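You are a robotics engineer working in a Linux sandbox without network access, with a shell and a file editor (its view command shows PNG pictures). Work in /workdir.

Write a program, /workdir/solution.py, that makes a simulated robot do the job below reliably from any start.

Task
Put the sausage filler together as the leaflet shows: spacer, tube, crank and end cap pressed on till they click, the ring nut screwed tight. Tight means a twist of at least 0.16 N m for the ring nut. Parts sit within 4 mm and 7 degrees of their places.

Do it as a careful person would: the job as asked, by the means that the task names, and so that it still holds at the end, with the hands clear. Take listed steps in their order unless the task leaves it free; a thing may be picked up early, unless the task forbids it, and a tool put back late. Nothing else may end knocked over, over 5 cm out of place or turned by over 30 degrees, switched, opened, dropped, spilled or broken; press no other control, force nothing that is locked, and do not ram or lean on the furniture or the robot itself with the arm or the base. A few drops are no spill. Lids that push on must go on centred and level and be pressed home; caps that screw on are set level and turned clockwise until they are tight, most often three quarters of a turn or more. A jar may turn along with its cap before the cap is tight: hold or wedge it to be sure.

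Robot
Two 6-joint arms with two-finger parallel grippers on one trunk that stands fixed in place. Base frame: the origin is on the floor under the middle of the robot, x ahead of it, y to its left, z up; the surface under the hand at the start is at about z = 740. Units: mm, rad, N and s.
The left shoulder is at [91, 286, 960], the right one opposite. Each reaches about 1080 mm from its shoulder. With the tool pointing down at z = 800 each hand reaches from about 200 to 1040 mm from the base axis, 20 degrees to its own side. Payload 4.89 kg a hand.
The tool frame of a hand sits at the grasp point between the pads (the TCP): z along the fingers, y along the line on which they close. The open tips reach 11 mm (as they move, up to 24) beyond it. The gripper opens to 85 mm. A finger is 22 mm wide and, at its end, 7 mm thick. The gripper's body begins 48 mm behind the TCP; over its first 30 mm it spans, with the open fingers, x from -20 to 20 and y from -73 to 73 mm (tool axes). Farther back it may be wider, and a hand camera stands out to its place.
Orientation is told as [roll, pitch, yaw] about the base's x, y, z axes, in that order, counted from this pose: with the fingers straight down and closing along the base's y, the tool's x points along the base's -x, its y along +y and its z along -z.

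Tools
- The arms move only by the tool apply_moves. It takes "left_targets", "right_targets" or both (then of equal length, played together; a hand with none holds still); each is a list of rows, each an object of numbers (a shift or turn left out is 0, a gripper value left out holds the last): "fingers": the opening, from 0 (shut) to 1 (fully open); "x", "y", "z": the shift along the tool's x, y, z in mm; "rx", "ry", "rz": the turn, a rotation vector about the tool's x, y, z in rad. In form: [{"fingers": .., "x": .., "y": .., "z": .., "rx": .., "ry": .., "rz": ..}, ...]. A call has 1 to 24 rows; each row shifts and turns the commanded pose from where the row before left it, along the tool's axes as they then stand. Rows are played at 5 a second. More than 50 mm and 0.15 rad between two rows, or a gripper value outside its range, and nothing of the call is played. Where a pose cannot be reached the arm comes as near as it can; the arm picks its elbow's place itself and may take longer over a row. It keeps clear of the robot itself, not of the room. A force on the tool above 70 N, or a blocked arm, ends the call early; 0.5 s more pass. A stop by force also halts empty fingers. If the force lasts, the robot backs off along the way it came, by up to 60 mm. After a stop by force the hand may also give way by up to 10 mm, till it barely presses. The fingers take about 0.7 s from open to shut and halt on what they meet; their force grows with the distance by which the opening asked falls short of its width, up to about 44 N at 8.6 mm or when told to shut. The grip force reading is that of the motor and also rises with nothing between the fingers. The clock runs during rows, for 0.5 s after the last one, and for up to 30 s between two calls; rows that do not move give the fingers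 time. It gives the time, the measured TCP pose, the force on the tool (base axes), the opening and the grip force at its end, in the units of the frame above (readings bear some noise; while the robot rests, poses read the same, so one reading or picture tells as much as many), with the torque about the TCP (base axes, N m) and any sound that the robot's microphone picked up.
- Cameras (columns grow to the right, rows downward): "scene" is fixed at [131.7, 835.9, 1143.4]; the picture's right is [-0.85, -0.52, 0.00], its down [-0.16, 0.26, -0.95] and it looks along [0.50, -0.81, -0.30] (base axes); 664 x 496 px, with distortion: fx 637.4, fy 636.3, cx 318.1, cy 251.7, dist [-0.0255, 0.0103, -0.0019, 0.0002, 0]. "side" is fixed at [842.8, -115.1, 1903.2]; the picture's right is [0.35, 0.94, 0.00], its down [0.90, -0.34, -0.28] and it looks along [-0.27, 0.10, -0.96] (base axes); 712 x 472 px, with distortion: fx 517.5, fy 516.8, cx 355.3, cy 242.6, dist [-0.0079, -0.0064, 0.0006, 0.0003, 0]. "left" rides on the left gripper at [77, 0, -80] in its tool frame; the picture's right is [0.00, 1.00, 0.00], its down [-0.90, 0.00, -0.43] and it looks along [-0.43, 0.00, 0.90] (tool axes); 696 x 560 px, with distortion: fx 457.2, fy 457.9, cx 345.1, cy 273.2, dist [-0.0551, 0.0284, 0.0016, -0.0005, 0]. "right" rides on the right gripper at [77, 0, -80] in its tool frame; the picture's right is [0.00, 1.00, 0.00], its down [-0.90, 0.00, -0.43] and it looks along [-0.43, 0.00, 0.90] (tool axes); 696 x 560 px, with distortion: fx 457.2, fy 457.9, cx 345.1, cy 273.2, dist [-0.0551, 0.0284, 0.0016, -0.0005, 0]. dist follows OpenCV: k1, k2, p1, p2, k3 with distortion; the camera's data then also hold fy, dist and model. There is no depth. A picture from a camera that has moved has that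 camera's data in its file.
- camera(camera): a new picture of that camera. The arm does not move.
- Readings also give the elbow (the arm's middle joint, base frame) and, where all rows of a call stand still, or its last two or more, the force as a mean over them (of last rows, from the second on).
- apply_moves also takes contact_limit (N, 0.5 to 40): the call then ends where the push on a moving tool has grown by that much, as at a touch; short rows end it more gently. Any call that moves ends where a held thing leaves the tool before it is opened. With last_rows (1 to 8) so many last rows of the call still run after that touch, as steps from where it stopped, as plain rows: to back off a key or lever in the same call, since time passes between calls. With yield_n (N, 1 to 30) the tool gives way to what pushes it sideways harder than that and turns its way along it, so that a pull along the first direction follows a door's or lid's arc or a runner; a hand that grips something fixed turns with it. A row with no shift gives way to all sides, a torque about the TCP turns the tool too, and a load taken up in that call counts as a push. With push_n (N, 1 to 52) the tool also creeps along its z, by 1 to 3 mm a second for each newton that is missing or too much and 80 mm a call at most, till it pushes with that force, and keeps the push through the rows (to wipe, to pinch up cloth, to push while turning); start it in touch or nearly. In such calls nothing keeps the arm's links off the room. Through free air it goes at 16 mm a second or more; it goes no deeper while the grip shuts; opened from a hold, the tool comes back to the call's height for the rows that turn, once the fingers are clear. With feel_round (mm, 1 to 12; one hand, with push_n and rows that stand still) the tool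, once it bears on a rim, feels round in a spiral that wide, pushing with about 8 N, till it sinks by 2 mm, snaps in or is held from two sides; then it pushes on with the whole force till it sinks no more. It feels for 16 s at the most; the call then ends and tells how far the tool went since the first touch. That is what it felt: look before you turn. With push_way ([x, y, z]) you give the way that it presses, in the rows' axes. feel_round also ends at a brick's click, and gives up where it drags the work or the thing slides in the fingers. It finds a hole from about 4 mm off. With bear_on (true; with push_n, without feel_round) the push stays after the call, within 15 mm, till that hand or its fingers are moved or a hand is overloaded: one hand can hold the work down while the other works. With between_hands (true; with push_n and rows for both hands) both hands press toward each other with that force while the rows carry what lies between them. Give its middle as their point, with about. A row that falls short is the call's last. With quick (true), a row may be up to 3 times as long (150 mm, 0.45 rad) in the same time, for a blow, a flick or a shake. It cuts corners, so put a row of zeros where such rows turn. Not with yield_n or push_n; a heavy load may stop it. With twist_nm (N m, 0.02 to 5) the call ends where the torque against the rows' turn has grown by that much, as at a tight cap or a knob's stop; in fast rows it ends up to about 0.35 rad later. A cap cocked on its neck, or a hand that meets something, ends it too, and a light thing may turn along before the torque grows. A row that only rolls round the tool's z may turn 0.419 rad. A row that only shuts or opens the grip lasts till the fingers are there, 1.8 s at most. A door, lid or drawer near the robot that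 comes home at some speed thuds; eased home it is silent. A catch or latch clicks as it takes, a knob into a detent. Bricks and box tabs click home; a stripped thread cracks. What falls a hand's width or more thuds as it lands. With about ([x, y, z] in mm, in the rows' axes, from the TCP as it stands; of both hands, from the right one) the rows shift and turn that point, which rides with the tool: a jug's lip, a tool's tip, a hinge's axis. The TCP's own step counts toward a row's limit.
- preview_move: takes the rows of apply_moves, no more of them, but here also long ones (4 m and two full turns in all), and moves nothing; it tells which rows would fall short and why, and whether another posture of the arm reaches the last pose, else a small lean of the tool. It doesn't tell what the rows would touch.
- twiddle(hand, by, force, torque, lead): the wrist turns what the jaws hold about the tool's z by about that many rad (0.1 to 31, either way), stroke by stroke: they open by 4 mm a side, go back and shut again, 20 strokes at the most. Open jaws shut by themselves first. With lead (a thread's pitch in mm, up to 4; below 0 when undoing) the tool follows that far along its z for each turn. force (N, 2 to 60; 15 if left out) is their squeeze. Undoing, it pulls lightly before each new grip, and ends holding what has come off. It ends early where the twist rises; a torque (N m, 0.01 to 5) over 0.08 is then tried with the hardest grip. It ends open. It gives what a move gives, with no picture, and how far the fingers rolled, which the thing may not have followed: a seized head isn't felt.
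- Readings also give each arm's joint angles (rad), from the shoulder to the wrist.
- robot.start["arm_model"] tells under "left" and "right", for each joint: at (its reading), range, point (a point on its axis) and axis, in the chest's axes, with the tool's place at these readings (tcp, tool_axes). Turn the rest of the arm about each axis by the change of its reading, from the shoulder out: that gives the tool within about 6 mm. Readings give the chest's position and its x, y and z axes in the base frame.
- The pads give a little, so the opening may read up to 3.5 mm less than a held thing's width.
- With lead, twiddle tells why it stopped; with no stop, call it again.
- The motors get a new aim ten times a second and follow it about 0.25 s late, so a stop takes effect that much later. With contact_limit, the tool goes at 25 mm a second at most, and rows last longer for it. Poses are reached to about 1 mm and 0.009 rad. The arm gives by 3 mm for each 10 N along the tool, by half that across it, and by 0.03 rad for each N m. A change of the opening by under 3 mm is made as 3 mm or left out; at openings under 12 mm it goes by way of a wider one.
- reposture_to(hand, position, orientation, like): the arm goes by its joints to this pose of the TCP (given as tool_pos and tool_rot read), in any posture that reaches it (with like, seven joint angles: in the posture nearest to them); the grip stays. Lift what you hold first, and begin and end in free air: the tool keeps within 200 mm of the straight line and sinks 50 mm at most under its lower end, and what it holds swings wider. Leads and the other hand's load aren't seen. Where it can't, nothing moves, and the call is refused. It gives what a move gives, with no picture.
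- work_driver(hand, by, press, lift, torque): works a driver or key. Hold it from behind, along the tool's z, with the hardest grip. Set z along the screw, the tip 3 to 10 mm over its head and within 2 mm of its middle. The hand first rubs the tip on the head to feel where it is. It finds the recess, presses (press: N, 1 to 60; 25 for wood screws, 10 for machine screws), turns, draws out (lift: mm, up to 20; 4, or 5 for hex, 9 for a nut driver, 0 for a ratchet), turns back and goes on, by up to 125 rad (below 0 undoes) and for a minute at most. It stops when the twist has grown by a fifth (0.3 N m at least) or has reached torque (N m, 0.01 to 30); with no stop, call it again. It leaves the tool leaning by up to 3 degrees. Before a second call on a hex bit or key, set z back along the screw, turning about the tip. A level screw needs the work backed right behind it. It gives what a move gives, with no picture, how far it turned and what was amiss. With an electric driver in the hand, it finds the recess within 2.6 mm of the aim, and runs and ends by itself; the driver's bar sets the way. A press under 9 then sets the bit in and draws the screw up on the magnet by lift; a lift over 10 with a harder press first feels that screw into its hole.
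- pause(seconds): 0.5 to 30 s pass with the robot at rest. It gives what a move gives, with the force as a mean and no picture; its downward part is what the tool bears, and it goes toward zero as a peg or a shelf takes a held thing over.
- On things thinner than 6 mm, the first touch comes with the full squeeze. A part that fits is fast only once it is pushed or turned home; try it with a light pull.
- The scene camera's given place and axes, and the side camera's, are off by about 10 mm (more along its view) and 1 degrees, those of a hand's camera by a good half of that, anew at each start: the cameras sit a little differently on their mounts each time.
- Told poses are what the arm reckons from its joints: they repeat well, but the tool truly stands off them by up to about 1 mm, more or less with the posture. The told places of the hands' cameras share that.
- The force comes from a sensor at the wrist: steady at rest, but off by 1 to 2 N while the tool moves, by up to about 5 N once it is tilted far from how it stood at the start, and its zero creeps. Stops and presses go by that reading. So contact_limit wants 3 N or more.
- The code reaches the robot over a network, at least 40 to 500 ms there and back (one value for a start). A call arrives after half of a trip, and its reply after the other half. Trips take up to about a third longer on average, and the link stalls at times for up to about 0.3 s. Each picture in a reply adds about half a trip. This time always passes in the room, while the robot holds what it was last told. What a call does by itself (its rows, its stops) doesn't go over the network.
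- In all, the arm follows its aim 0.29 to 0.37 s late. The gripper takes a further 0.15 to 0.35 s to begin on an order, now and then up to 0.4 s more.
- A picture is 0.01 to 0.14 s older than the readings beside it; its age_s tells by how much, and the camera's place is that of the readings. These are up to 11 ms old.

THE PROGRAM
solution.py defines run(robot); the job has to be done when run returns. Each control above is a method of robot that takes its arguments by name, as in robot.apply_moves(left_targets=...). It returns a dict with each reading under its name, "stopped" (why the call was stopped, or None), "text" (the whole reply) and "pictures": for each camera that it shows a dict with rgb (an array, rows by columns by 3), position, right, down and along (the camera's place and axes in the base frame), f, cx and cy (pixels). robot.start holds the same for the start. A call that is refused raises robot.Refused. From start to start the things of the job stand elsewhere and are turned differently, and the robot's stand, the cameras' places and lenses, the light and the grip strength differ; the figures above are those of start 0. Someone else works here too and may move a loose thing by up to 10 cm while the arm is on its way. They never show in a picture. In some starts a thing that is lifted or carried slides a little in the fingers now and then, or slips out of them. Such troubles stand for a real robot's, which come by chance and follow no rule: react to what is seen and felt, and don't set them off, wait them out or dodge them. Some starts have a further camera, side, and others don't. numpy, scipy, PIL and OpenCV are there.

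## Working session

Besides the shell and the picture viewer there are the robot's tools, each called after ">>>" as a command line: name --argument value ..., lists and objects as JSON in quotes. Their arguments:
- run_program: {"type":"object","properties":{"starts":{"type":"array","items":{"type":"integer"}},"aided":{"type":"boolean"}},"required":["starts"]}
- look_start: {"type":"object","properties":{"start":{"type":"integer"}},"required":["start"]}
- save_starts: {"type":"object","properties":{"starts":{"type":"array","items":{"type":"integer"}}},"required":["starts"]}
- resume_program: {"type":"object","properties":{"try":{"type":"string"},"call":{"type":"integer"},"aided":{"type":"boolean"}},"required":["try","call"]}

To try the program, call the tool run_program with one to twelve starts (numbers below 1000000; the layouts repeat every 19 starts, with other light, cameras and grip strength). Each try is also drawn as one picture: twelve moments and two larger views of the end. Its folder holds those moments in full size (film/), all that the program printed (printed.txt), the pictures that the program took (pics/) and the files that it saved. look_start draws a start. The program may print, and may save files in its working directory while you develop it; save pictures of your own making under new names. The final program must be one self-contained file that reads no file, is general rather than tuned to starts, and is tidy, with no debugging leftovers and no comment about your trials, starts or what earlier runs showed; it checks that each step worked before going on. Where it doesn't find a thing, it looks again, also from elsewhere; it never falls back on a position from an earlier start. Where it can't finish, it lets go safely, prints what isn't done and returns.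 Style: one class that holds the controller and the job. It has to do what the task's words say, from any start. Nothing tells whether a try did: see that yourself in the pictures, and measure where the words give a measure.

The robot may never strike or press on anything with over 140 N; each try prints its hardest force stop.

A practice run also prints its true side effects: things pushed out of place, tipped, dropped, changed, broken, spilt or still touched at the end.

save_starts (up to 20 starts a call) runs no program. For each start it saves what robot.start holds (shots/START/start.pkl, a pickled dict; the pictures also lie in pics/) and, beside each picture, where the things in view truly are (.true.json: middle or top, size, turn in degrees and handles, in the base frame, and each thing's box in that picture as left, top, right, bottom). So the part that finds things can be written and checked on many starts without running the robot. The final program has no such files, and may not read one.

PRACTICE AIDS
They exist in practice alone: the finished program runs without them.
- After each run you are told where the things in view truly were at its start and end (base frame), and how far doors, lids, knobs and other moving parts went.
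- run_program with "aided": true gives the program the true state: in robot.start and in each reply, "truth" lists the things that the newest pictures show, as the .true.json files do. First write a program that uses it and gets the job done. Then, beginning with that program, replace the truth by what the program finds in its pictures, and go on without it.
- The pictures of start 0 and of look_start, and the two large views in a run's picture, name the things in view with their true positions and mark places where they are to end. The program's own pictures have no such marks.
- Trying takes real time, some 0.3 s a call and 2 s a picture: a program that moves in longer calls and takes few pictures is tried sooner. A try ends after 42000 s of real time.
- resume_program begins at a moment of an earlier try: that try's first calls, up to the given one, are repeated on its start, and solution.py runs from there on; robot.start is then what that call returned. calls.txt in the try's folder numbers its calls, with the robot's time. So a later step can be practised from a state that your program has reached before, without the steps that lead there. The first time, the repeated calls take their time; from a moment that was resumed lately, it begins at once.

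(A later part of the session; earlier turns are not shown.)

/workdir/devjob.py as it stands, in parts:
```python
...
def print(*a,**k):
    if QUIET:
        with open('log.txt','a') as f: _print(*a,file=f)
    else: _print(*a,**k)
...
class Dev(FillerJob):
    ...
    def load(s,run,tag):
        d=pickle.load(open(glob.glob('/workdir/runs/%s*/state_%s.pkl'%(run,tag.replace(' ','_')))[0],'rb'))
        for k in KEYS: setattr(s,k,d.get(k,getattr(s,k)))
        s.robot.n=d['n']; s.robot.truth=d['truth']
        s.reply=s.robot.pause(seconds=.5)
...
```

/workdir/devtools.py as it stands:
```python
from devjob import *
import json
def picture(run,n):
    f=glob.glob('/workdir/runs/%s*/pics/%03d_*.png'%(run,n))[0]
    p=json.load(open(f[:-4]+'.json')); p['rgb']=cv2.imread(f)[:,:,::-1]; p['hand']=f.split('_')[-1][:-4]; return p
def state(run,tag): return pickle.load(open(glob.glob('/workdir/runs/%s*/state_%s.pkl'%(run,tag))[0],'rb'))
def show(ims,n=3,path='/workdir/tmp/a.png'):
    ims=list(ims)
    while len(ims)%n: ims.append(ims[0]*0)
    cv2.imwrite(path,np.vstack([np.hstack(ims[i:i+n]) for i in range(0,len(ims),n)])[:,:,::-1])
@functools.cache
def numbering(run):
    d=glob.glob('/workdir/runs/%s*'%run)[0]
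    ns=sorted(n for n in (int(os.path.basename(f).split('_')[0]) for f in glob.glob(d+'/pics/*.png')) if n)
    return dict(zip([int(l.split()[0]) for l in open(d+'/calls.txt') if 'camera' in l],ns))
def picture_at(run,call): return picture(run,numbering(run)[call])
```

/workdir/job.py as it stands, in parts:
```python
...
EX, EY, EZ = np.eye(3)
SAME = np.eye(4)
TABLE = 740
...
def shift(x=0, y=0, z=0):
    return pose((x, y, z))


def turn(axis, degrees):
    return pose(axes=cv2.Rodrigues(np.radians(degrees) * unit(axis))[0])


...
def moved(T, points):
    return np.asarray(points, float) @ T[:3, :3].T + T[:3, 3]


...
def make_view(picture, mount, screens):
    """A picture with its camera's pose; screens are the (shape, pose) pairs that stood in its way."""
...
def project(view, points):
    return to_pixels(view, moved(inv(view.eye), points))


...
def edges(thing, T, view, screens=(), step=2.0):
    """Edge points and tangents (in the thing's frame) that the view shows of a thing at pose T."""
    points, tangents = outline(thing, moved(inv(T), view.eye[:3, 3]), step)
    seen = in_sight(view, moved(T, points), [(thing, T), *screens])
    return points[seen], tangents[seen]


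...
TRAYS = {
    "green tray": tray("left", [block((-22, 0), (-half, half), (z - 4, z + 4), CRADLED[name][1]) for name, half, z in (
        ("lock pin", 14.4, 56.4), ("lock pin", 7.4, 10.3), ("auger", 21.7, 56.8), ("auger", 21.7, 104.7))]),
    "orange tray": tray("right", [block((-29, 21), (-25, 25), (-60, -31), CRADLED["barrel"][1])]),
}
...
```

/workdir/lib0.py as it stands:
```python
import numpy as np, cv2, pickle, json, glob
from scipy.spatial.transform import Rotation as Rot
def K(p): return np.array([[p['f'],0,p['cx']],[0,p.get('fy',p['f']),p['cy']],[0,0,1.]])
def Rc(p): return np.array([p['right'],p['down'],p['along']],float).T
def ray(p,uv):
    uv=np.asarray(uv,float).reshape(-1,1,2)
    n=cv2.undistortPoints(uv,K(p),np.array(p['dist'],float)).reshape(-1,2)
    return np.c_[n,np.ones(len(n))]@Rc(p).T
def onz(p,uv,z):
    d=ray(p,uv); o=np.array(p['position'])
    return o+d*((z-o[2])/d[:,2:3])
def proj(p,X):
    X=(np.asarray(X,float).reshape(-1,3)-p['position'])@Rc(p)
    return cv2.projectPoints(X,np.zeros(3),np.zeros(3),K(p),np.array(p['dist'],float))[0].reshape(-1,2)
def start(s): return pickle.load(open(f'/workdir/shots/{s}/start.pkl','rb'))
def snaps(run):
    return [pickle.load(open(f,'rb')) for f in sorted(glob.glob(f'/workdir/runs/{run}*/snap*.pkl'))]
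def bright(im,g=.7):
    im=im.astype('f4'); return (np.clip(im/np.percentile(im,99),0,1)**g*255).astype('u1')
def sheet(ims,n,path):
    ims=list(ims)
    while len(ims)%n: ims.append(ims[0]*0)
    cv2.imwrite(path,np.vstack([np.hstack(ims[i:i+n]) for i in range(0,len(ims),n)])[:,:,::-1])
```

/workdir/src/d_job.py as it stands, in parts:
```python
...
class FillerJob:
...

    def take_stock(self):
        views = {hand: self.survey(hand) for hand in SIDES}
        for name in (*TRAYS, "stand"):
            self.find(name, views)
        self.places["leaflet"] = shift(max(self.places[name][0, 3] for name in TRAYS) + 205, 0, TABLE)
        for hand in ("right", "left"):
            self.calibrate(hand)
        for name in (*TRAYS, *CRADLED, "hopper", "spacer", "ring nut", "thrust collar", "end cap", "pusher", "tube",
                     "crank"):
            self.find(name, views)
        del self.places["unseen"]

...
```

>>> run_program --starts '[115,116,117,118,119,120,121,122]' --aided false

```text
start 115: the program ran to its end; ended at 969 s after 466 calls; force stops 0; side effects: none; picture: runs/069_start115/film.png
truly, at the start (base frame, mm): filler stand middle [645.0, 113.0, 790.0], turned 114.0 degrees; filler barrel middle [724.0, -177.0, 807.0], turned -87.0 degrees; lock pin middle [568.0, 395.0, 763.0], turned -93.0 degrees; feed auger middle [767.0, 437.0, 767.0], turned -3.0 degrees; thrust collar middle [552.0, -260.0, 749.0], turned 179.0 degrees; feed hopper middle [739.0, -335.0, 768.0], turned 178.0 degrees; meat pusher middle [494.0, -220.0, 789.0], turned -117.0 degrees; star spacer middle [678.0, 467.0, 752.0], turned -83.0 degrees; sausage tube middle [666.0, 386.0, 782.0], turned -93.0 degrees; ring nut middle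 [548.0, 498.0, 759.0], turned 18.0 degrees; hand crank middle [605.0, -169.0, 756.0], turned 19.0 degrees; end cap middle [666.0, -211.0, 753.0], turned 15.0 degrees; green tray middle [663.0, 451.0, 754.0], turned -93.0 degrees; orange tray middle [636.0, -235.0, 755.0], turned -88.0 degrees
truly, at the end (base frame, mm): filler stand middle [661.0, 15.0, 790.0], turned -90.0 degrees; filler barrel middle [661.0, 11.0, 875.0], turned -88.0 degrees; lock pin middle [653.0, 15.0, 823.0], turned -90.0 degrees; feed auger middle [662.0, -4.0, 867.0], turned 0.0 degrees; thrust collar middle [662.0, -40.0, 866.0], turned 0.0 degrees; feed hopper middle [662.0, 7.0, 944.0], turned -156.0 degrees; meat pusher middle [661.0, 7.0, 943.0], turned 176.0 degrees; star spacer middle [661.0, 58.0, 868.0], turned 0.0 degrees; sausage tube middle [661.0, 96.0, 868.0], turned 0.0 degrees; ring nut middle [661.0, 58.0, 868.0], turned 0.0 degrees; hand crank middle [663.0, -75.0, 831.0], turned 1.0 degrees; end cap middle [662.0, -68.0, 867.0], turned -180.0 degrees; green tray middle [663.0, 451.0, 754.0], turned -93.0 degrees; orange tray middle [636.0, -235.0, 755.0], turned -88.0 degrees
The filler is put together.

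start 116: the program ran to its end; ended at 1277 s after 561 calls; force stops 0; side effects: none; picture: runs/069_start116/film.png
truly, at the start (base frame, mm): filler stand middle [793.0, 40.0, 790.0], turned 9.0 degrees; filler barrel middle [852.0, -189.0, 807.0], turned -90.0 degrees; lock pin middle [654.0, 286.0, 763.0], turned -87.0 degrees; feed auger middle [849.0, 347.0, 767.0], turned 3.0 degrees; thrust collar middle [693.0, -424.0, 745.0], turned 66.0 degrees; feed hopper middle [817.0, -334.0, 768.0], turned 174.0 degrees; meat pusher middle [789.0, -194.0, 789.0], turned -85.0 degrees; star spacer middle [728.0, 393.0, 752.0], turned -157.0 degrees; sausage tube middle [614.0, 339.0, 761.0], turned 175.0 degrees; ring nut middle [716.0, 516.0, 755.0], turned 127.0 degrees; hand crank middle [709.0, -194.0, 756.0], turned 89.0 degrees; end cap middle [729.0, -325.0, 753.0], turned 19.0 degrees; orange tray middle [761.0, -242.0, 755.0], turned -92.0 degrees; green tray middle [744.0, 351.0, 754.0], turned -87.0 degrees
truly, at the end (base frame, mm): filler stand middle [660.0, 7.0, 790.0], turned -91.0 degrees; filler barrel middle [661.0, 2.0, 875.0], turned -89.0 degrees; lock pin middle [652.0, 6.0, 823.0], turned -91.0 degrees; feed auger middle [661.0, -13.0, 867.0], turned -1.0 degrees; thrust collar middle [661.0, -48.0, 866.0], turned 0.0 degrees; feed hopper middle [661.0, -2.0, 944.0], turned -151.0 degrees; meat pusher middle [660.0, -3.0, 943.0], turned -50.0 degrees; star spacer middle [661.0, 49.0, 868.0], turned -1.0 degrees; sausage tube middle [662.0, 87.0, 868.0], turned 179.0 degrees; ring nut middle [661.0, 49.0, 868.0], turned -1.0 degrees; hand crank middle [661.0, -84.0, 831.0], turned 0.0 degrees; end cap middle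 [660.0, -77.0, 867.0], turned 179.0 degrees; green tray middle [744.0, 351.0, 754.0], turned -87.0 degrees; orange tray middle [728.0, -263.0, 755.0], turned -86.0 degrees
Trouble: the crank is not where it was.
Trouble: the end cap is not where it was.
Trouble: the hopper is not where it was.
Trouble: the pusher is not where it was.
The filler is put together.

start 117: the program ran to its end; ended at 1004 s after 473 calls; force stops 0; side effects: none; picture: runs/069_start117/film.png
truly, at the start (base frame, mm): filler stand middle [745.0, 71.0, 790.0], turned -36.0 degrees; filler barrel middle [897.0, -199.0, 807.0], turned -89.0 degrees; lock pin middle [721.0, 305.0, 763.0], turned -89.0 degrees; feed auger middle [918.0, 358.0, 767.0], turned 1.0 degrees; thrust collar middle [790.0, -431.0, 745.0], turned 32.0 degrees; feed hopper middle [888.0, -347.0, 768.0], turned -5.0 degrees; meat pusher middle [717.0, -407.0, 785.0], turned 98.0 degrees; star spacer middle [792.0, 519.0, 751.0], turned 136.0 degrees; sausage tube middle [926.0, 468.0, 761.0], turned -23.0 degrees; ring nut middle [686.0, 410.0, 759.0], turned 146.0 degrees; hand crank middle [800.0, -207.0, 756.0], turned -93.0 degrees; end cap middle [741.0, -286.0, 753.0], turned 144.0 degrees
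truly, at the end (base frame, mm): filler stand middle [687.0, 0.0, 790.0], turned -90.0 degrees; filler barrel middle [688.0, -5.0, 875.0], turned -89.0 degrees; lock pin middle [680.0, -1.0, 823.0], turned -90.0 degrees; feed auger middle [688.0, -19.0, 867.0], turned 0.0 degrees; thrust collar middle [687.0, -55.0, 866.0], turned 180.0 degrees; feed hopper middle [687.0, -9.0, 944.0], turned 27.0 degrees; meat pusher middle [687.0, -10.0, 943.0], turned 111.0 degrees; star spacer middle [688.0, 42.0, 868.0], turned -178.0 degrees; sausage tube middle [688.0, 80.0, 868.0], turned 180.0 degrees; ring nut middle [688.0, 42.0, 868.0], turned 180.0 degrees; hand crank middle [687.0, -90.0, 831.0], turned 174.0 degrees; end cap middle [687.0, -83.0, 867.0], turned 180.0 degrees; green tray middle [813.0, 366.0, 754.0], turned -89.0 degrees; orange tray middle [807.0, -255.0, 755.0], turned -90.0 degrees
The filler is put together.

start 118: the program ran to its end; ended at 1186 s after 471 calls; force stops 0; side effects: none; picture: runs/069_start118/film.png
truly, at the start (base frame, mm): filler stand middle [661.0, -1.0, 790.0], turned 6.0 degrees; filler barrel middle [741.0, -242.0, 807.0], turned -91.0 degrees; lock pin middle [569.0, 281.0, 763.0], turned -90.0 degrees; feed auger middle [767.0, 330.0, 767.0], turned 0.0 degrees; thrust collar middle [517.0, -453.0, 745.0], turned -147.0 degrees; feed hopper middle [720.0, -402.0, 768.0], turned 16.0 degrees; meat pusher middle [600.0, -409.0, 789.0], turned 115.0 degrees; star spacer middle [682.0, 448.0, 752.0], turned -84.0 degrees; sausage tube middle [676.0, 341.0, 761.0], turned -144.0 degrees; ring nut middle [582.0, 388.0, 759.0], turned -95.0 degrees; hand crank middle [625.0, -269.0, 774.0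], turned -92.0 degrees; end cap middle [574.0, -303.0, 753.0], turned -38.0 degrees; green tray middle [662.0, 340.0, 754.0], turned -90.0 degrees; orange tray middle [649.0, -294.0, 755.0], turned -92.0 degrees; napkin middle [874.0, 576.0, 765.0], its own corners [[912.0, 621.0, 741.0], [751.0, 593.0, 748.0], [905.0, 506.0, 776.0], [996.0, 531.0, 742.0]], 21% lying open
truly, at the end (base frame, mm): filler stand middle [660.0, 1.0, 790.0], turned -90.0 degrees; filler barrel middle [660.0, -4.0, 875.0], turned -92.0 degrees; lock pin middle [653.0, 0.0, 823.0], turned -90.0 degrees; feed auger middle [661.0, -18.0, 867.0], turned 0.0 degrees; thrust collar middle [661.0, -54.0, 866.0], turned 0.0 degrees; feed hopper middle [661.0, -8.0, 944.0], turned 20.0 degrees; meat pusher middle [661.0, -8.0, 943.0], turned 134.0 degrees; star spacer middle [661.0, 43.0, 868.0], turned 0.0 degrees; sausage tube middle [661.0, 81.0, 868.0], turned 0.0 degrees; ring nut middle [661.0, 43.0, 868.0], turned 0.0 degrees; hand crank middle [652.0, -89.0, 832.0], turned 180.0 degrees; end cap middle [660.0, -82.0, 867.0], turned 0.0 degrees; green tray middle [662.0, 340.0, 754.0], turned -90.0 degrees; orange tray middle [649.0, -294.0, 755.0], turned -92.0 degrees
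Trouble: the tube is not where it was.
The filler is put together.

start 119: the program ran to its end; ended at 1392 s after 580 calls; force stops 0; side effects: none; picture: runs/069_start119/film.png
truly, at the start (base frame, mm): filler stand middle [603.0, -58.0, 790.0], turned -178.0 degrees; filler barrel middle [774.0, -320.0, 807.0], turned -85.0 degrees; lock pin middle [604.0, 151.0, 763.0], turned -85.0 degrees; feed auger middle [795.0, 221.0, 767.0], turned 5.0 degrees; thrust collar middle [611.0, -344.0, 749.0], turned 163.0 degrees; feed hopper middle [579.0, -432.0, 768.0], turned 95.0 degrees; meat pusher middle [612.0, -581.0, 785.0], turned -100.0 degrees; star spacer middle [705.0, 324.0, 752.0], turned 69.0 degrees; sausage tube middle [704.0, 204.0, 761.0], turned -62.0 degrees; ring nut middle [610.0, 315.0, 759.0], turned -149.0 degrees; hand crank middle [774.0, -582.0, 752.0], turned 178.0 degrees; end cap middle [707.0, -314.0, 753.0], turned 42.0 degrees; green tray middle [691.0, 220.0, 754.0], turned -85.0 degrees; orange tray middle [689.0, -382.0, 755.0], turned -86.0 degrees
truly, at the end (base frame, mm): filler stand middle [661.0, -30.0, 790.0], turned -89.0 degrees; filler barrel middle [662.0, -34.0, 875.0], turned -90.0 degrees; lock pin middle [654.0, -31.0, 823.0], turned -89.0 degrees; feed auger middle [662.0, -49.0, 867.0], turned 1.0 degrees; thrust collar middle [662.0, -85.0, 866.0], turned -179.0 degrees; feed hopper middle [662.0, -39.0, 944.0], turned -129.0 degrees; meat pusher middle [662.0, -39.0, 943.0], turned -43.0 degrees; star spacer middle [661.0, 12.0, 868.0], turned -179.0 degrees; sausage tube middle [661.0, 50.0, 868.0], turned -179.0 degrees; ring nut middle [661.0, 13.0, 868.0], turned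 1.0 degrees; hand crank middle [659.0, -121.0, 831.0], turned -179.0 degrees; end cap middle [663.0, -114.0, 867.0], turned -179.0 degrees; orange tray middle [688.0, -383.0, 755.0], turned -86.0 degrees; green tray middle [690.0, 220.0, 754.0], turned -85.0 degrees
Trouble: the barrel has slipped out of the fingers.
Trouble: the fingers did not get round the auger.
Trouble: the fingers did not get round the auger.
Trouble: the tube is not where it was.
The filler is put together.

start 120: the program ran to its end; ended at 1038 s after 461 calls; force stops 0; side effects: none; picture: runs/069_start120/film.png
truly, at the start (base frame, mm): filler stand middle [828.0, -46.0, 790.0], turned -101.0 degrees; filler barrel middle [934.0, -257.0, 807.0], turned -85.0 degrees; lock pin middle [764.0, 195.0, 763.0], turned -90.0 degrees; feed auger middle [961.0, 246.0, 767.0], turned 0.0 degrees; thrust collar middle [699.0, -261.0, 749.0], turned 119.0 degrees; feed hopper middle [907.0, -418.0, 768.0], turned -53.0 degrees; meat pusher middle [810.0, -537.0, 785.0], turned 46.0 degrees; star spacer middle [894.0, 329.0, 752.0], turned -132.0 degrees; sausage tube middle [817.0, 427.0, 757.0], turned 108.0 degrees; ring nut middle [883.0, 229.0, 759.0], turned 115.0 degrees; hand crank middle [805.0, -267.0, 756.0], turned -51.0 degrees; end cap middle [713.0, -340.0, 753.0], turned -18.0 degrees; green tray middle [857.0, 255.0, 754.0], turned -90.0 degrees
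truly, at the end (base frame, mm): filler stand middle [732.0, 0.0, 790.0], turned -90.0 degrees; filler barrel middle [733.0, -4.0, 875.0], turned -88.0 degrees; lock pin middle [725.0, 0.0, 823.0], turned -89.0 degrees; feed auger middle [733.0, -19.0, 867.0], turned 0.0 degrees; thrust collar middle [733.0, -55.0, 866.0], turned 0.0 degrees; feed hopper middle [733.0, -9.0, 944.0], turned -37.0 degrees; meat pusher middle [733.0, -9.0, 943.0], turned 66.0 degrees; star spacer middle [732.0, 42.0, 868.0], turned 0.0 degrees; sausage tube middle [732.0, 80.0, 868.0], turned -180.0 degrees; ring nut middle [732.0, 43.0, 868.0], turned -180.0 degrees; hand crank middle [735.0, -91.0, 831.0], turned -2.0 degrees; end cap middle [733.0, -83.0, 867.0], turned -180.0 degrees
The filler is put together.

start 121: the program ran to its end; ended at 1144 s after 530 calls; force stops 0; side effects: none; picture: runs/069_start121/film.png
truly, at the start (base frame, mm): filler stand middle [859.0, 65.0, 790.0], turned 31.0 degrees; filler barrel middle [947.0, -199.0, 807.0], turned -89.0 degrees; lock pin middle [753.0, 314.0, 763.0], turned -94.0 degrees; feed auger middle [953.0, 352.0, 767.0], turned -4.0 degrees; thrust collar middle [728.0, -195.0, 749.0], turned 85.0 degrees; feed hopper middle [913.0, -432.0, 764.0], turned 116.0 degrees; meat pusher middle [904.0, -291.0, 789.0], turned 144.0 degrees; star spacer middle [934.0, 463.0, 752.0], turned 119.0 degrees; sausage tube middle [848.0, 373.0, 761.0], turned -52.0 degrees; ring nut middle [776.0, 469.0, 759.0], turned 65.0 degrees; hand crank middle [733.0, -326.0, 756.0], turned -102.0 degrees; end cap middle [900.0, -169.0, 753.0], turned 96.0 degrees; orange tray middle [857.0, -255.0, 755.0], turned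 -90.0 degrees
truly, at the end (base frame, mm): filler stand middle [733.0, -1.0, 790.0], turned -90.0 degrees; filler barrel middle [733.0, -5.0, 875.0], turned -93.0 degrees; lock pin middle [725.0, -1.0, 823.0], turned -89.0 degrees; feed auger middle [733.0, -19.0, 867.0], turned 0.0 degrees; thrust collar middle [733.0, -55.0, 866.0], turned 0.0 degrees; feed hopper middle [733.0, -9.0, 944.0], turned 152.0 degrees; meat pusher middle [734.0, -9.0, 943.0], turned 164.0 degrees; star spacer middle [733.0, 41.0, 868.0], turned 180.0 degrees; sausage tube middle [734.0, 79.0, 868.0], turned 1.0 degrees; ring nut middle [733.0, 42.0, 868.0], turned 180.0 degrees; hand crank middle [725.0, -91.0, 832.0], turned 180.0 degrees; end cap middle [733.0, -84.0, 867.0], turned 0.0 degrees; green tray middle [850.0, 368.0, 754.0], turned -94.0 degrees
Trouble: the right camera can't make out the stand.
Trouble: the tube is not where it was.
The filler is put together.

start 122: the program ran to its end; ended at 965 s after 455 calls; force stops 0; side effects: none; picture: runs/069_start122/film.png
truly, at the start (base frame, mm): filler stand middle [673.0, -72.0, 790.0], turned -164.0 degrees; filler barrel middle [797.0, -324.0, 807.0], turned -87.0 degrees; lock pin middle [605.0, 164.0, 763.0], turned -93.0 degrees; feed auger middle [805.0, 206.0, 767.0], turned -3.0 degrees; thrust collar middle [572.0, -362.0, 749.0], turned -102.0 degrees; feed hopper middle [797.0, -463.0, 768.0], turned -162.0 degrees; meat pusher middle [686.0, -462.0, 789.0], turned 125.0 degrees; star spacer middle [687.0, 290.0, 752.0], turned -37.0 degrees; sausage tube middle [703.0, 155.0, 782.0], turned -93.0 degrees; ring nut middle [575.0, 291.0, 759.0], turned -175.0 degrees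; hand crank middle [683.0, -359.0, 774.0], turned -89.0 degrees; end cap middle [647.0, -562.0, 749.0], turned 48.0 degrees; orange tray middle [708.0, -382.0, 755.0], turned -89.0 degrees; green tray middle [701.0, 220.0, 754.0], turned -93.0 degrees
truly, at the end (base frame, mm): filler stand middle [660.0, -30.0, 790.0], turned -90.0 degrees; filler barrel middle [660.0, -34.0, 875.0], turned -88.0 degrees; lock pin middle [652.0, -30.0, 823.0], turned -89.0 degrees; feed auger middle [661.0, -49.0, 867.0], turned 0.0 degrees; thrust collar middle [661.0, -85.0, 866.0], turned 0.0 degrees; feed hopper middle [660.0, -39.0, 944.0], turned -108.0 degrees; meat pusher middle [660.0, -39.0, 943.0], turned 175.0 degrees; star spacer middle [660.0, 12.0, 868.0], turned 0.0 degrees; sausage tube middle [660.0, 50.0, 868.0], turned 0.0 degrees; ring nut middle [660.0, 13.0, 868.0], turned 0.0 degrees; hand crank middle [662.0, -121.0, 831.0], turned 0.0 degrees; end cap middle [661.0, -114.0, 867.0], turned -180.0 degrees; orange tray middle [708.0, -382.0, 755.0], turned -89.0 degrees; green tray middle [701.0, 220.0, 754.0], turned -93.0 degrees
The filler is put together.
```

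```bash
cd /workdir; cat > tmp/t1.py <<'E'
from devtools import *
run=sys.argv[1]; tray=sys.argv[2]; x,y,yaw=map(float,sys.argv[3:6])
import devjob; job.fit=devjob._fit
T=shift(x,y,TABLE)@turn(EZ,yaw+90)
for call,n in numbering(run).items():
    p=picture(run,n)
    if p['hand']!='right': continue
    print(call,n,np.round(p['position']),np.round(p['along'],2))
E
./py tmp/t1.py 069_start116 "orange tray" 761 -242 -92 | sed -n 12,50p; ls runs/069_start116/film
```

```text
77 97 [ 525.    8. 1024.] [ 0.5  -0.   -0.87]
79 99 [ 576. -137.  989.] [ 0.32  0.56 -0.77]
81 102 [ 675.  -73. 1016.] [-0.06  0.34 -0.94]
83 104 [ 640.    8. 1019.] [ 0.09  0.   -1.  ]
85 106 [577. 153. 990.] [ 0.32 -0.56 -0.77]
87 109 [ 674.   88. 1016.] [-0.06 -0.34 -0.94]
89 111 [ 736. -126.  983.] [ 0.53 -0.28 -0.8 ]
92 115 [ 852. -242. 1001.] [ 0.01  0.37 -0.93]
98 122 [ 565.   52. 1037.] [ 0.54 -0.28 -0.8 ]
100 124 [ 661.  -62. 1061.] [ 0.01  0.36 -0.93]
107 132 [ 583.    4. 1038.] [ 0.43 -0.01 -0.9 ]
303 348 [ 718. -334.  900.] [-0.14 -0.5  -0.85]
306 351 [ 684. -467.  914.] [ 0.08  0.3  -0.95]
313 358 [ 764. -178.  961.] [-0.59  0.62 -0.51]
315 360 [ 629. -236.  922.] [ 0.16  0.94 -0.29]
322 368 [ 674. -216.  923.] [-0.08  0.95 -0.31]
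324 370 [ 723. -256.  925.] [-0.08  0.34 -0.94]
327 373 [ 843. -136.  864.] [-0.73 -0.13 -0.67]
339 386 [ 586. -524.  924.] [ 0.25  0.45 -0.86]
341 388 [ 404. -400. 1141.] [ 0.43 -0.   -0.9 ]
343 390 [ 654. -400. 1140.] [ 0.42 -0.   -0.91]
345 392 [ 534. -260. 1140.] [ 0.43 -0.   -0.9 ]
347 394 [ 654. -120. 1140.] [ 0.43 -0.   -0.9 ]
349 396 [ 404. -120. 1140.] [ 0.43 -0.   -0.9 ]
351 399 [ 523. -448.  951.] [ 0.5   0.   -0.87]
353 401 [ 567. -570.  922.] [ 0.32  0.55 -0.77]
355 403 [ 650. -516.  944.] [-0.06  0.34 -0.94]
357 405 [ 621. -448.  947.] [ 0.09  0.   -1.  ]
359 407 [ 568. -506.  908.] [ 0.39  0.33 -0.86]
362 410 [ 643. -599.  841.] [-0.23  0.8  -0.55]
375 424 [ 691. -377.  924.] [-0.26 -0.45 -0.85]
378 427 [ 592. -514.  914.] [ 0.16  0.27 -0.95]
385 435 [ 760. -188.  968.] [-0.55  0.62 -0.56]
387 437 [ 630. -247.  917.] [ 0.17  0.95 -0.27]
421 472 [ 688. -221.  894.] [ 0.23 -0.58 -0.78]
423 474 [ 404. -400. 1141.] [ 0.43 -0.   -0.9 ]
425 476 [ 654. -400. 1140.] [ 0.43 -0.   -0.9 ]
427 479 [ 534. -260. 1140.] [ 0.43 -0.   -0.9 ]
429 481 [ 654. -120. 1140.] [ 0.43 -0.   -0.9 ]
00_0s.png
01_40s.png
02_82s.png
03_144s.png
04_210s.png
05_298s.png
06_456s.png
07_634s.png
08_837s.png
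09_979s.png
10_1146s.png
11_1277s.png
```

View /workdir/runs/069_start116/film.png

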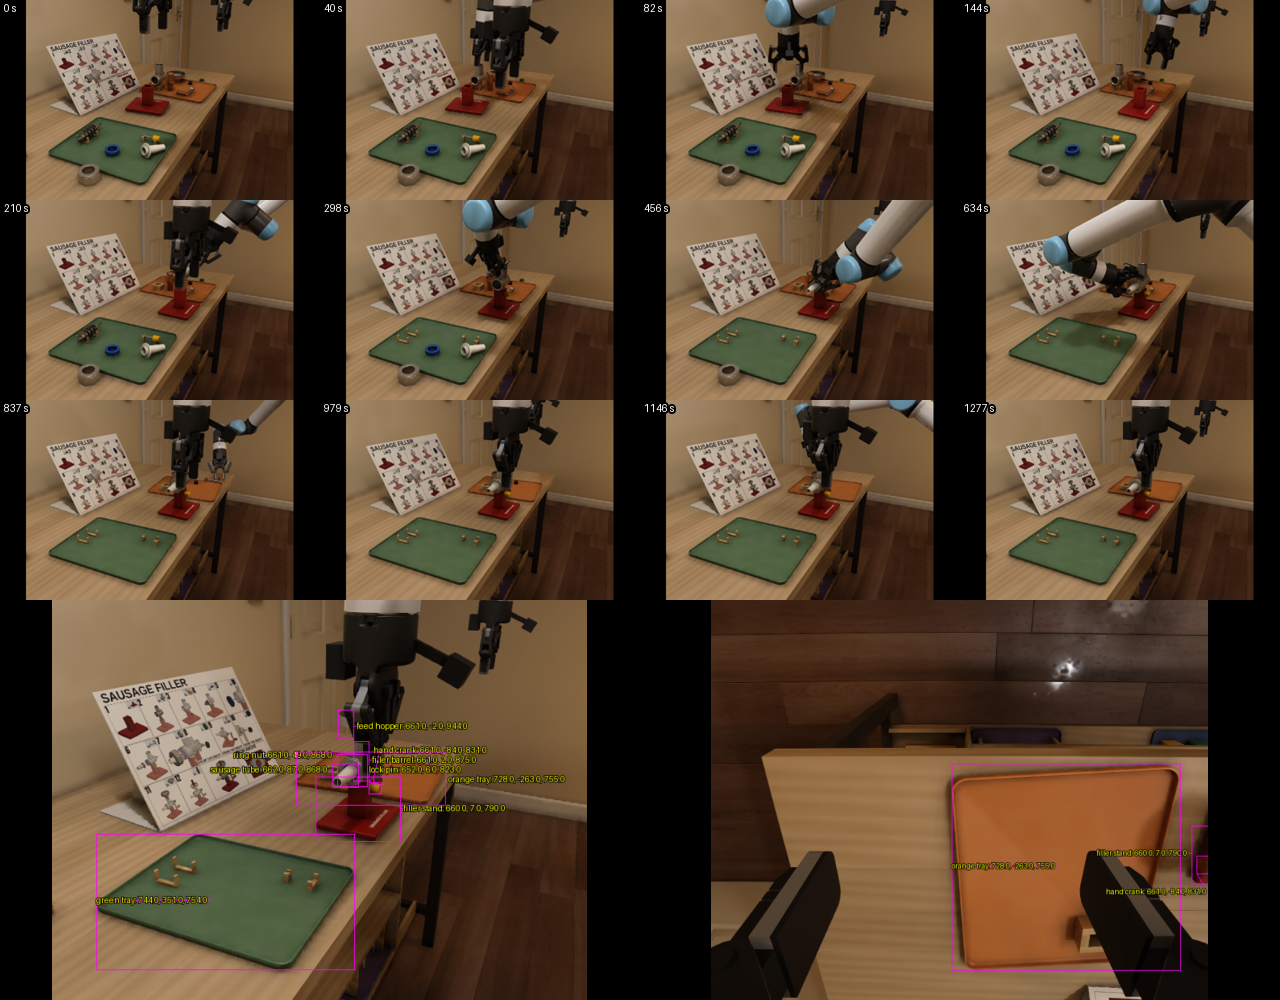

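```bash
cd /workdir && cat > tmp/t1.py <<'E'
from devtools import *
run='069_start116'
T=shift(761,-242,TABLE)@turn(EZ,-92)
d=state('067_start113','take_stock'); print(d['places']['orange tray'].round(2))
T=shift(761,-242,TABLE)@turn(EZ,-2)@(shift(*-d['places']['orange tray'][:3,3])@d['places']['orange tray'])
ims=[]
for n in (348,351,358,370,373,386):
    p=picture(run,n); v=make_view(p,SAME,[]); v.eye=v.told
    im=bright(v.image).copy()
    pts=moved(T,edges(TRAYS['orange tray'],T,v,[],3)[0])
    for q in project(v,pts): cv2.circle(im,tuple(np.round(q).astype(int)),1,(0,255,255),-1)
    im=cv2.resize(im[::-1,::-1],(464,373)); cv2.putText(im,str(n),(5,20),0,.7,(255,255,0),2); ims.append(im)
show(ims,3)
E
./py tmp/t1.py; sed -n 300,341p runs/069_start116/calls.txt | tr '\n' ';'
```

```text
[[   1.      0.01    0.    800.04]
 [  -0.01    1.      0.   -386.5 ]
 [   0.      0.      1.    740.  ]
 [   0.      0.      0.      1.  ]]
300 660.7 s apply_moves;301 665.6 s apply_moves;302 669.8 s apply_moves;303 670.0 s camera;304 671.4 s apply_moves;305 674.2 s apply_moves;306 674.3 s camera;307 676.2 s apply_moves;308 678.8 s apply_moves;309 680.3 s apply_moves;310 681.9 s apply_moves;311 685.2 s apply_moves;312 690.8 s apply_moves;313 690.9 s camera;314 693.9 s apply_moves;315 694.0 s camera;316 696.1 s apply_moves;317 697.8 s apply_moves;318 703.2 s apply_moves;319 704.7 s apply_moves;320 706.1 s apply_moves;321 709.3 s apply_moves;322 709.5 s camera;323 720.8 s apply_moves;324 720.9 s camera;325 722.5 s apply_moves;326 725.3 s apply_moves;327 725.5 s camera;328 728.1 s apply_moves;329 730.9 s apply_moves;330 732.6 s apply_moves;331 734.2 s apply_moves;332 737.8 s apply_moves;333 743.4 s apply_moves;334 745.1 s apply_moves;335 747.4 s apply_moves;336 749.0 s apply_moves;337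 750.5 s apply_moves;338 756.4 s apply_moves;339 756.5 s camera;340 759.7 s apply_moves;341 759.9 s camera;
```

View /workdir/tmp/a.png

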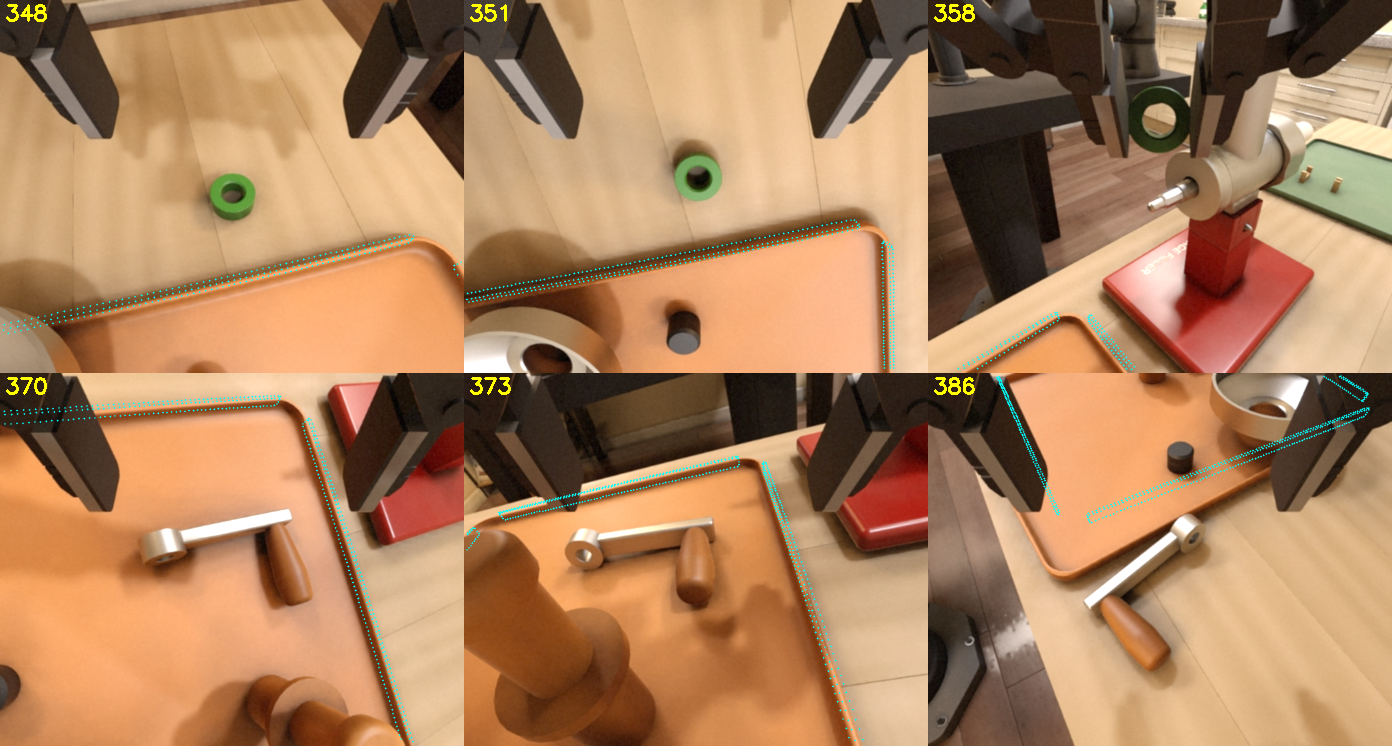

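```bash
cd /workdir && cp job.py tmp/final_v5.py && cat > solution.py <<'E'
def run(robot):
    r=robot.camera(camera='right')
    print(r['right_tool_pos'],r['right_tool_rot'],r['right_gripper_width'],r['right_wrist_force'])
    seen={t['name']:t for t in r['truth']}
    r=robot.camera(camera='scene'); seen.update({t['name']:t for t in r['truth']})
    for n,t in seen.items():
        if 'crank' in n or 'orange' in n or 'pusher' in n: print(t)
E
```

```text
(no output)
```

>>> resume_program --try "069_start116" --call 332 --aided true

```text
start 116: the program crashed; ended at 738 s after 1 calls; force stops 0; side effects: sf crank is still touched; picture: runs/070_start116/film.png
truly, at the start (base frame, mm): filler stand middle [793.0, 40.0, 790.0], turned 9.0 degrees; filler barrel middle [852.0, -189.0, 807.0], turned -90.0 degrees; lock pin middle [654.0, 286.0, 763.0], turned -87.0 degrees; feed auger middle [849.0, 347.0, 767.0], turned 3.0 degrees; thrust collar middle [693.0, -424.0, 745.0], turned 66.0 degrees; feed hopper middle [817.0, -334.0, 768.0], turned 174.0 degrees; meat pusher middle [789.0, -194.0, 789.0], turned -85.0 degrees; star spacer middle [728.0, 393.0, 752.0], turned -157.0 degrees; sausage tube middle [614.0, 339.0, 761.0], turned 175.0 degrees; ring nut middle [716.0, 516.0, 755.0], turned 127.0 degrees; hand crank middle [709.0, -194.0, 756.0], turned 89.0 degrees; end cap middle [729.0, -325.0, 753.0], turned 19.0 degrees; orange tray middle [761.0, -242.0, 755.0], turned -92.0 degrees; green tray middle [744.0, 351.0, 754.0], turned -87.0 degrees
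truly, at the end (base frame, mm): filler stand middle [660.0, 7.0, 790.0], turned -91.0 degrees; filler barrel middle [660.0, 3.0, 875.0], turned 90.0 degrees; lock pin middle [652.0, 7.0, 823.0], turned -92.0 degrees; feed auger middle [660.0, -11.0, 867.0], turned -1.0 degrees; thrust collar middle [660.0, -46.0, 866.0], turned -1.0 degrees; feed hopper middle [817.0, -334.0, 768.0], turned 174.0 degrees; meat pusher middle [789.0, -194.0, 789.0], turned -85.0 degrees; star spacer middle [661.0, 50.0, 868.0], turned -1.0 degrees; sausage tube middle [661.0, 88.0, 868.0], turned 179.0 degrees; ring nut middle [661.0, 50.0, 868.0], turned -1.0 degrees; hand crank middle [607.0, -242.0, 782.0], turned 10.0 degrees; end cap middle [729.0, -325.0, 753.0], turned 19.0 degrees; orange tray middle [761.0, -242.0, 755.0], turned -92.0 degrees; green tray middle [744.0, 351.0, 754.0], turned -87.0 degrees
Traceback (most recent call last):
  File "solution.py", line 3, in run
    print(r['right_tool_pos'],r['right_tool_rot'],r['right_gripper_width'],r['right_wrist_force'])
          ~^^^^^^^^^^^^^^^^^^
KeyError: 'right_tool_pos'
```

>>> resume_program --try "069_start116" --call 334 --aided true

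```text
start 116: the program crashed; ended at 745 s after 1 calls; force stops 0; side effects: sf crank is still touched; picture: runs/071_start116/film.png
truly, at the start (base frame, mm): filler stand middle [793.0, 40.0, 790.0], turned 9.0 degrees; filler barrel middle [852.0, -189.0, 807.0], turned -90.0 degrees; lock pin middle [654.0, 286.0, 763.0], turned -87.0 degrees; feed auger middle [849.0, 347.0, 767.0], turned 3.0 degrees; thrust collar middle [693.0, -424.0, 745.0], turned 66.0 degrees; feed hopper middle [817.0, -334.0, 768.0], turned 174.0 degrees; meat pusher middle [789.0, -194.0, 789.0], turned -85.0 degrees; star spacer middle [728.0, 393.0, 752.0], turned -157.0 degrees; sausage tube middle [614.0, 339.0, 761.0], turned 175.0 degrees; ring nut middle [716.0, 516.0, 755.0], turned 127.0 degrees; hand crank middle [709.0, -194.0, 756.0], turned 89.0 degrees; end cap middle [729.0, -325.0, 753.0], turned 19.0 degrees; orange tray middle [761.0, -242.0, 755.0], turned -92.0 degrees; green tray middle [744.0, 351.0, 754.0], turned -87.0 degrees
truly, at the end (base frame, mm): filler stand middle [660.0, 7.0, 790.0], turned -91.0 degrees; filler barrel middle [660.0, 3.0, 875.0], turned 90.0 degrees; lock pin middle [652.0, 7.0, 823.0], turned -92.0 degrees; feed auger middle [660.0, -11.0, 867.0], turned -1.0 degrees; thrust collar middle [660.0, -46.0, 866.0], turned -1.0 degrees; feed hopper middle [792.0, -349.0, 768.0], turned 179.0 degrees; meat pusher middle [752.0, -212.0, 789.0], turned -79.0 degrees; sausage tube middle [661.0, 88.0, 868.0], turned 179.0 degrees; ring nut middle [661.0, 50.0, 868.0], turned -1.0 degrees; hand crank middle [629.0, -430.0, 799.0], turned -158.0 degrees; end cap middle [703.0, -349.0, 753.0], turned 24.0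 degrees; orange tray middle [728.0, -263.0, 755.0], turned -86.0 degrees; green tray middle [744.0, 351.0, 754.0], turned -87.0 degrees
Traceback (most recent call last):
  File "solution.py", line 3, in run
    print(r['right_tool_pos'],r['right_tool_rot'],r['right_gripper_width'],r['right_wrist_force'])
          ~^^^^^^^^^^^^^^^^^^
KeyError: 'right_tool_pos'
```

```bash
cd /workdir && cp tmp/final_v5.py solution.py; ls runs/070_start116/pics runs/071_start116/pics runs/070_start116/film | tail -20; cat > tmp/t1.py <<'E'
from devtools import *
ims=[]
for r in ('070','071'):
    f=sorted(glob.glob('/workdir/runs/%s_start116/pics/*right.png'%r))[-1]
    p=json.load(open(f[:-4]+'.json')); print({k:np.round(p[k],2) for k in ('position','along','right','down')})
    ims.append(cv2.resize(cv2.imread(f)[::-1,::-1,::-1],(600,480)))
    g=cv2.imread('/workdir/runs/%s_start116/film.png'%r)[:,:,::-1]; ims.append(cv2.resize(g[600:,:640],(768,480))[:,84:684])
show(ims,2)
E
./py tmp/t1.py
```

```text
00_0s.png
01_27s.png
02_60s.png
03_90s.png
04_136s.png
05_176s.png
06_236s.png
07_298s.png
08_369s.png
09_456s.png
10_600s.png
11_738s.png

runs/070_start116/pics:
380_right.json
380_right.png

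runs/071_start116/pics:
383_right.json
383_right.png
{'position': array([ 669.3, -318.6,  891.8]), 'along': array([-0.22,  0.5 , -0.84]), 'right': array([-0.96,  0.06,  0.28]), 'down': array([0.19, 0.86, 0.47])}
{'position': array([ 621.2, -515.5,  922. ]), 'along': array([-0.22,  0.59, -0.77]), 'right': array([0.94, 0.34, 0.  ]), 'down': array([ 0.27, -0.73, -0.63])}
```

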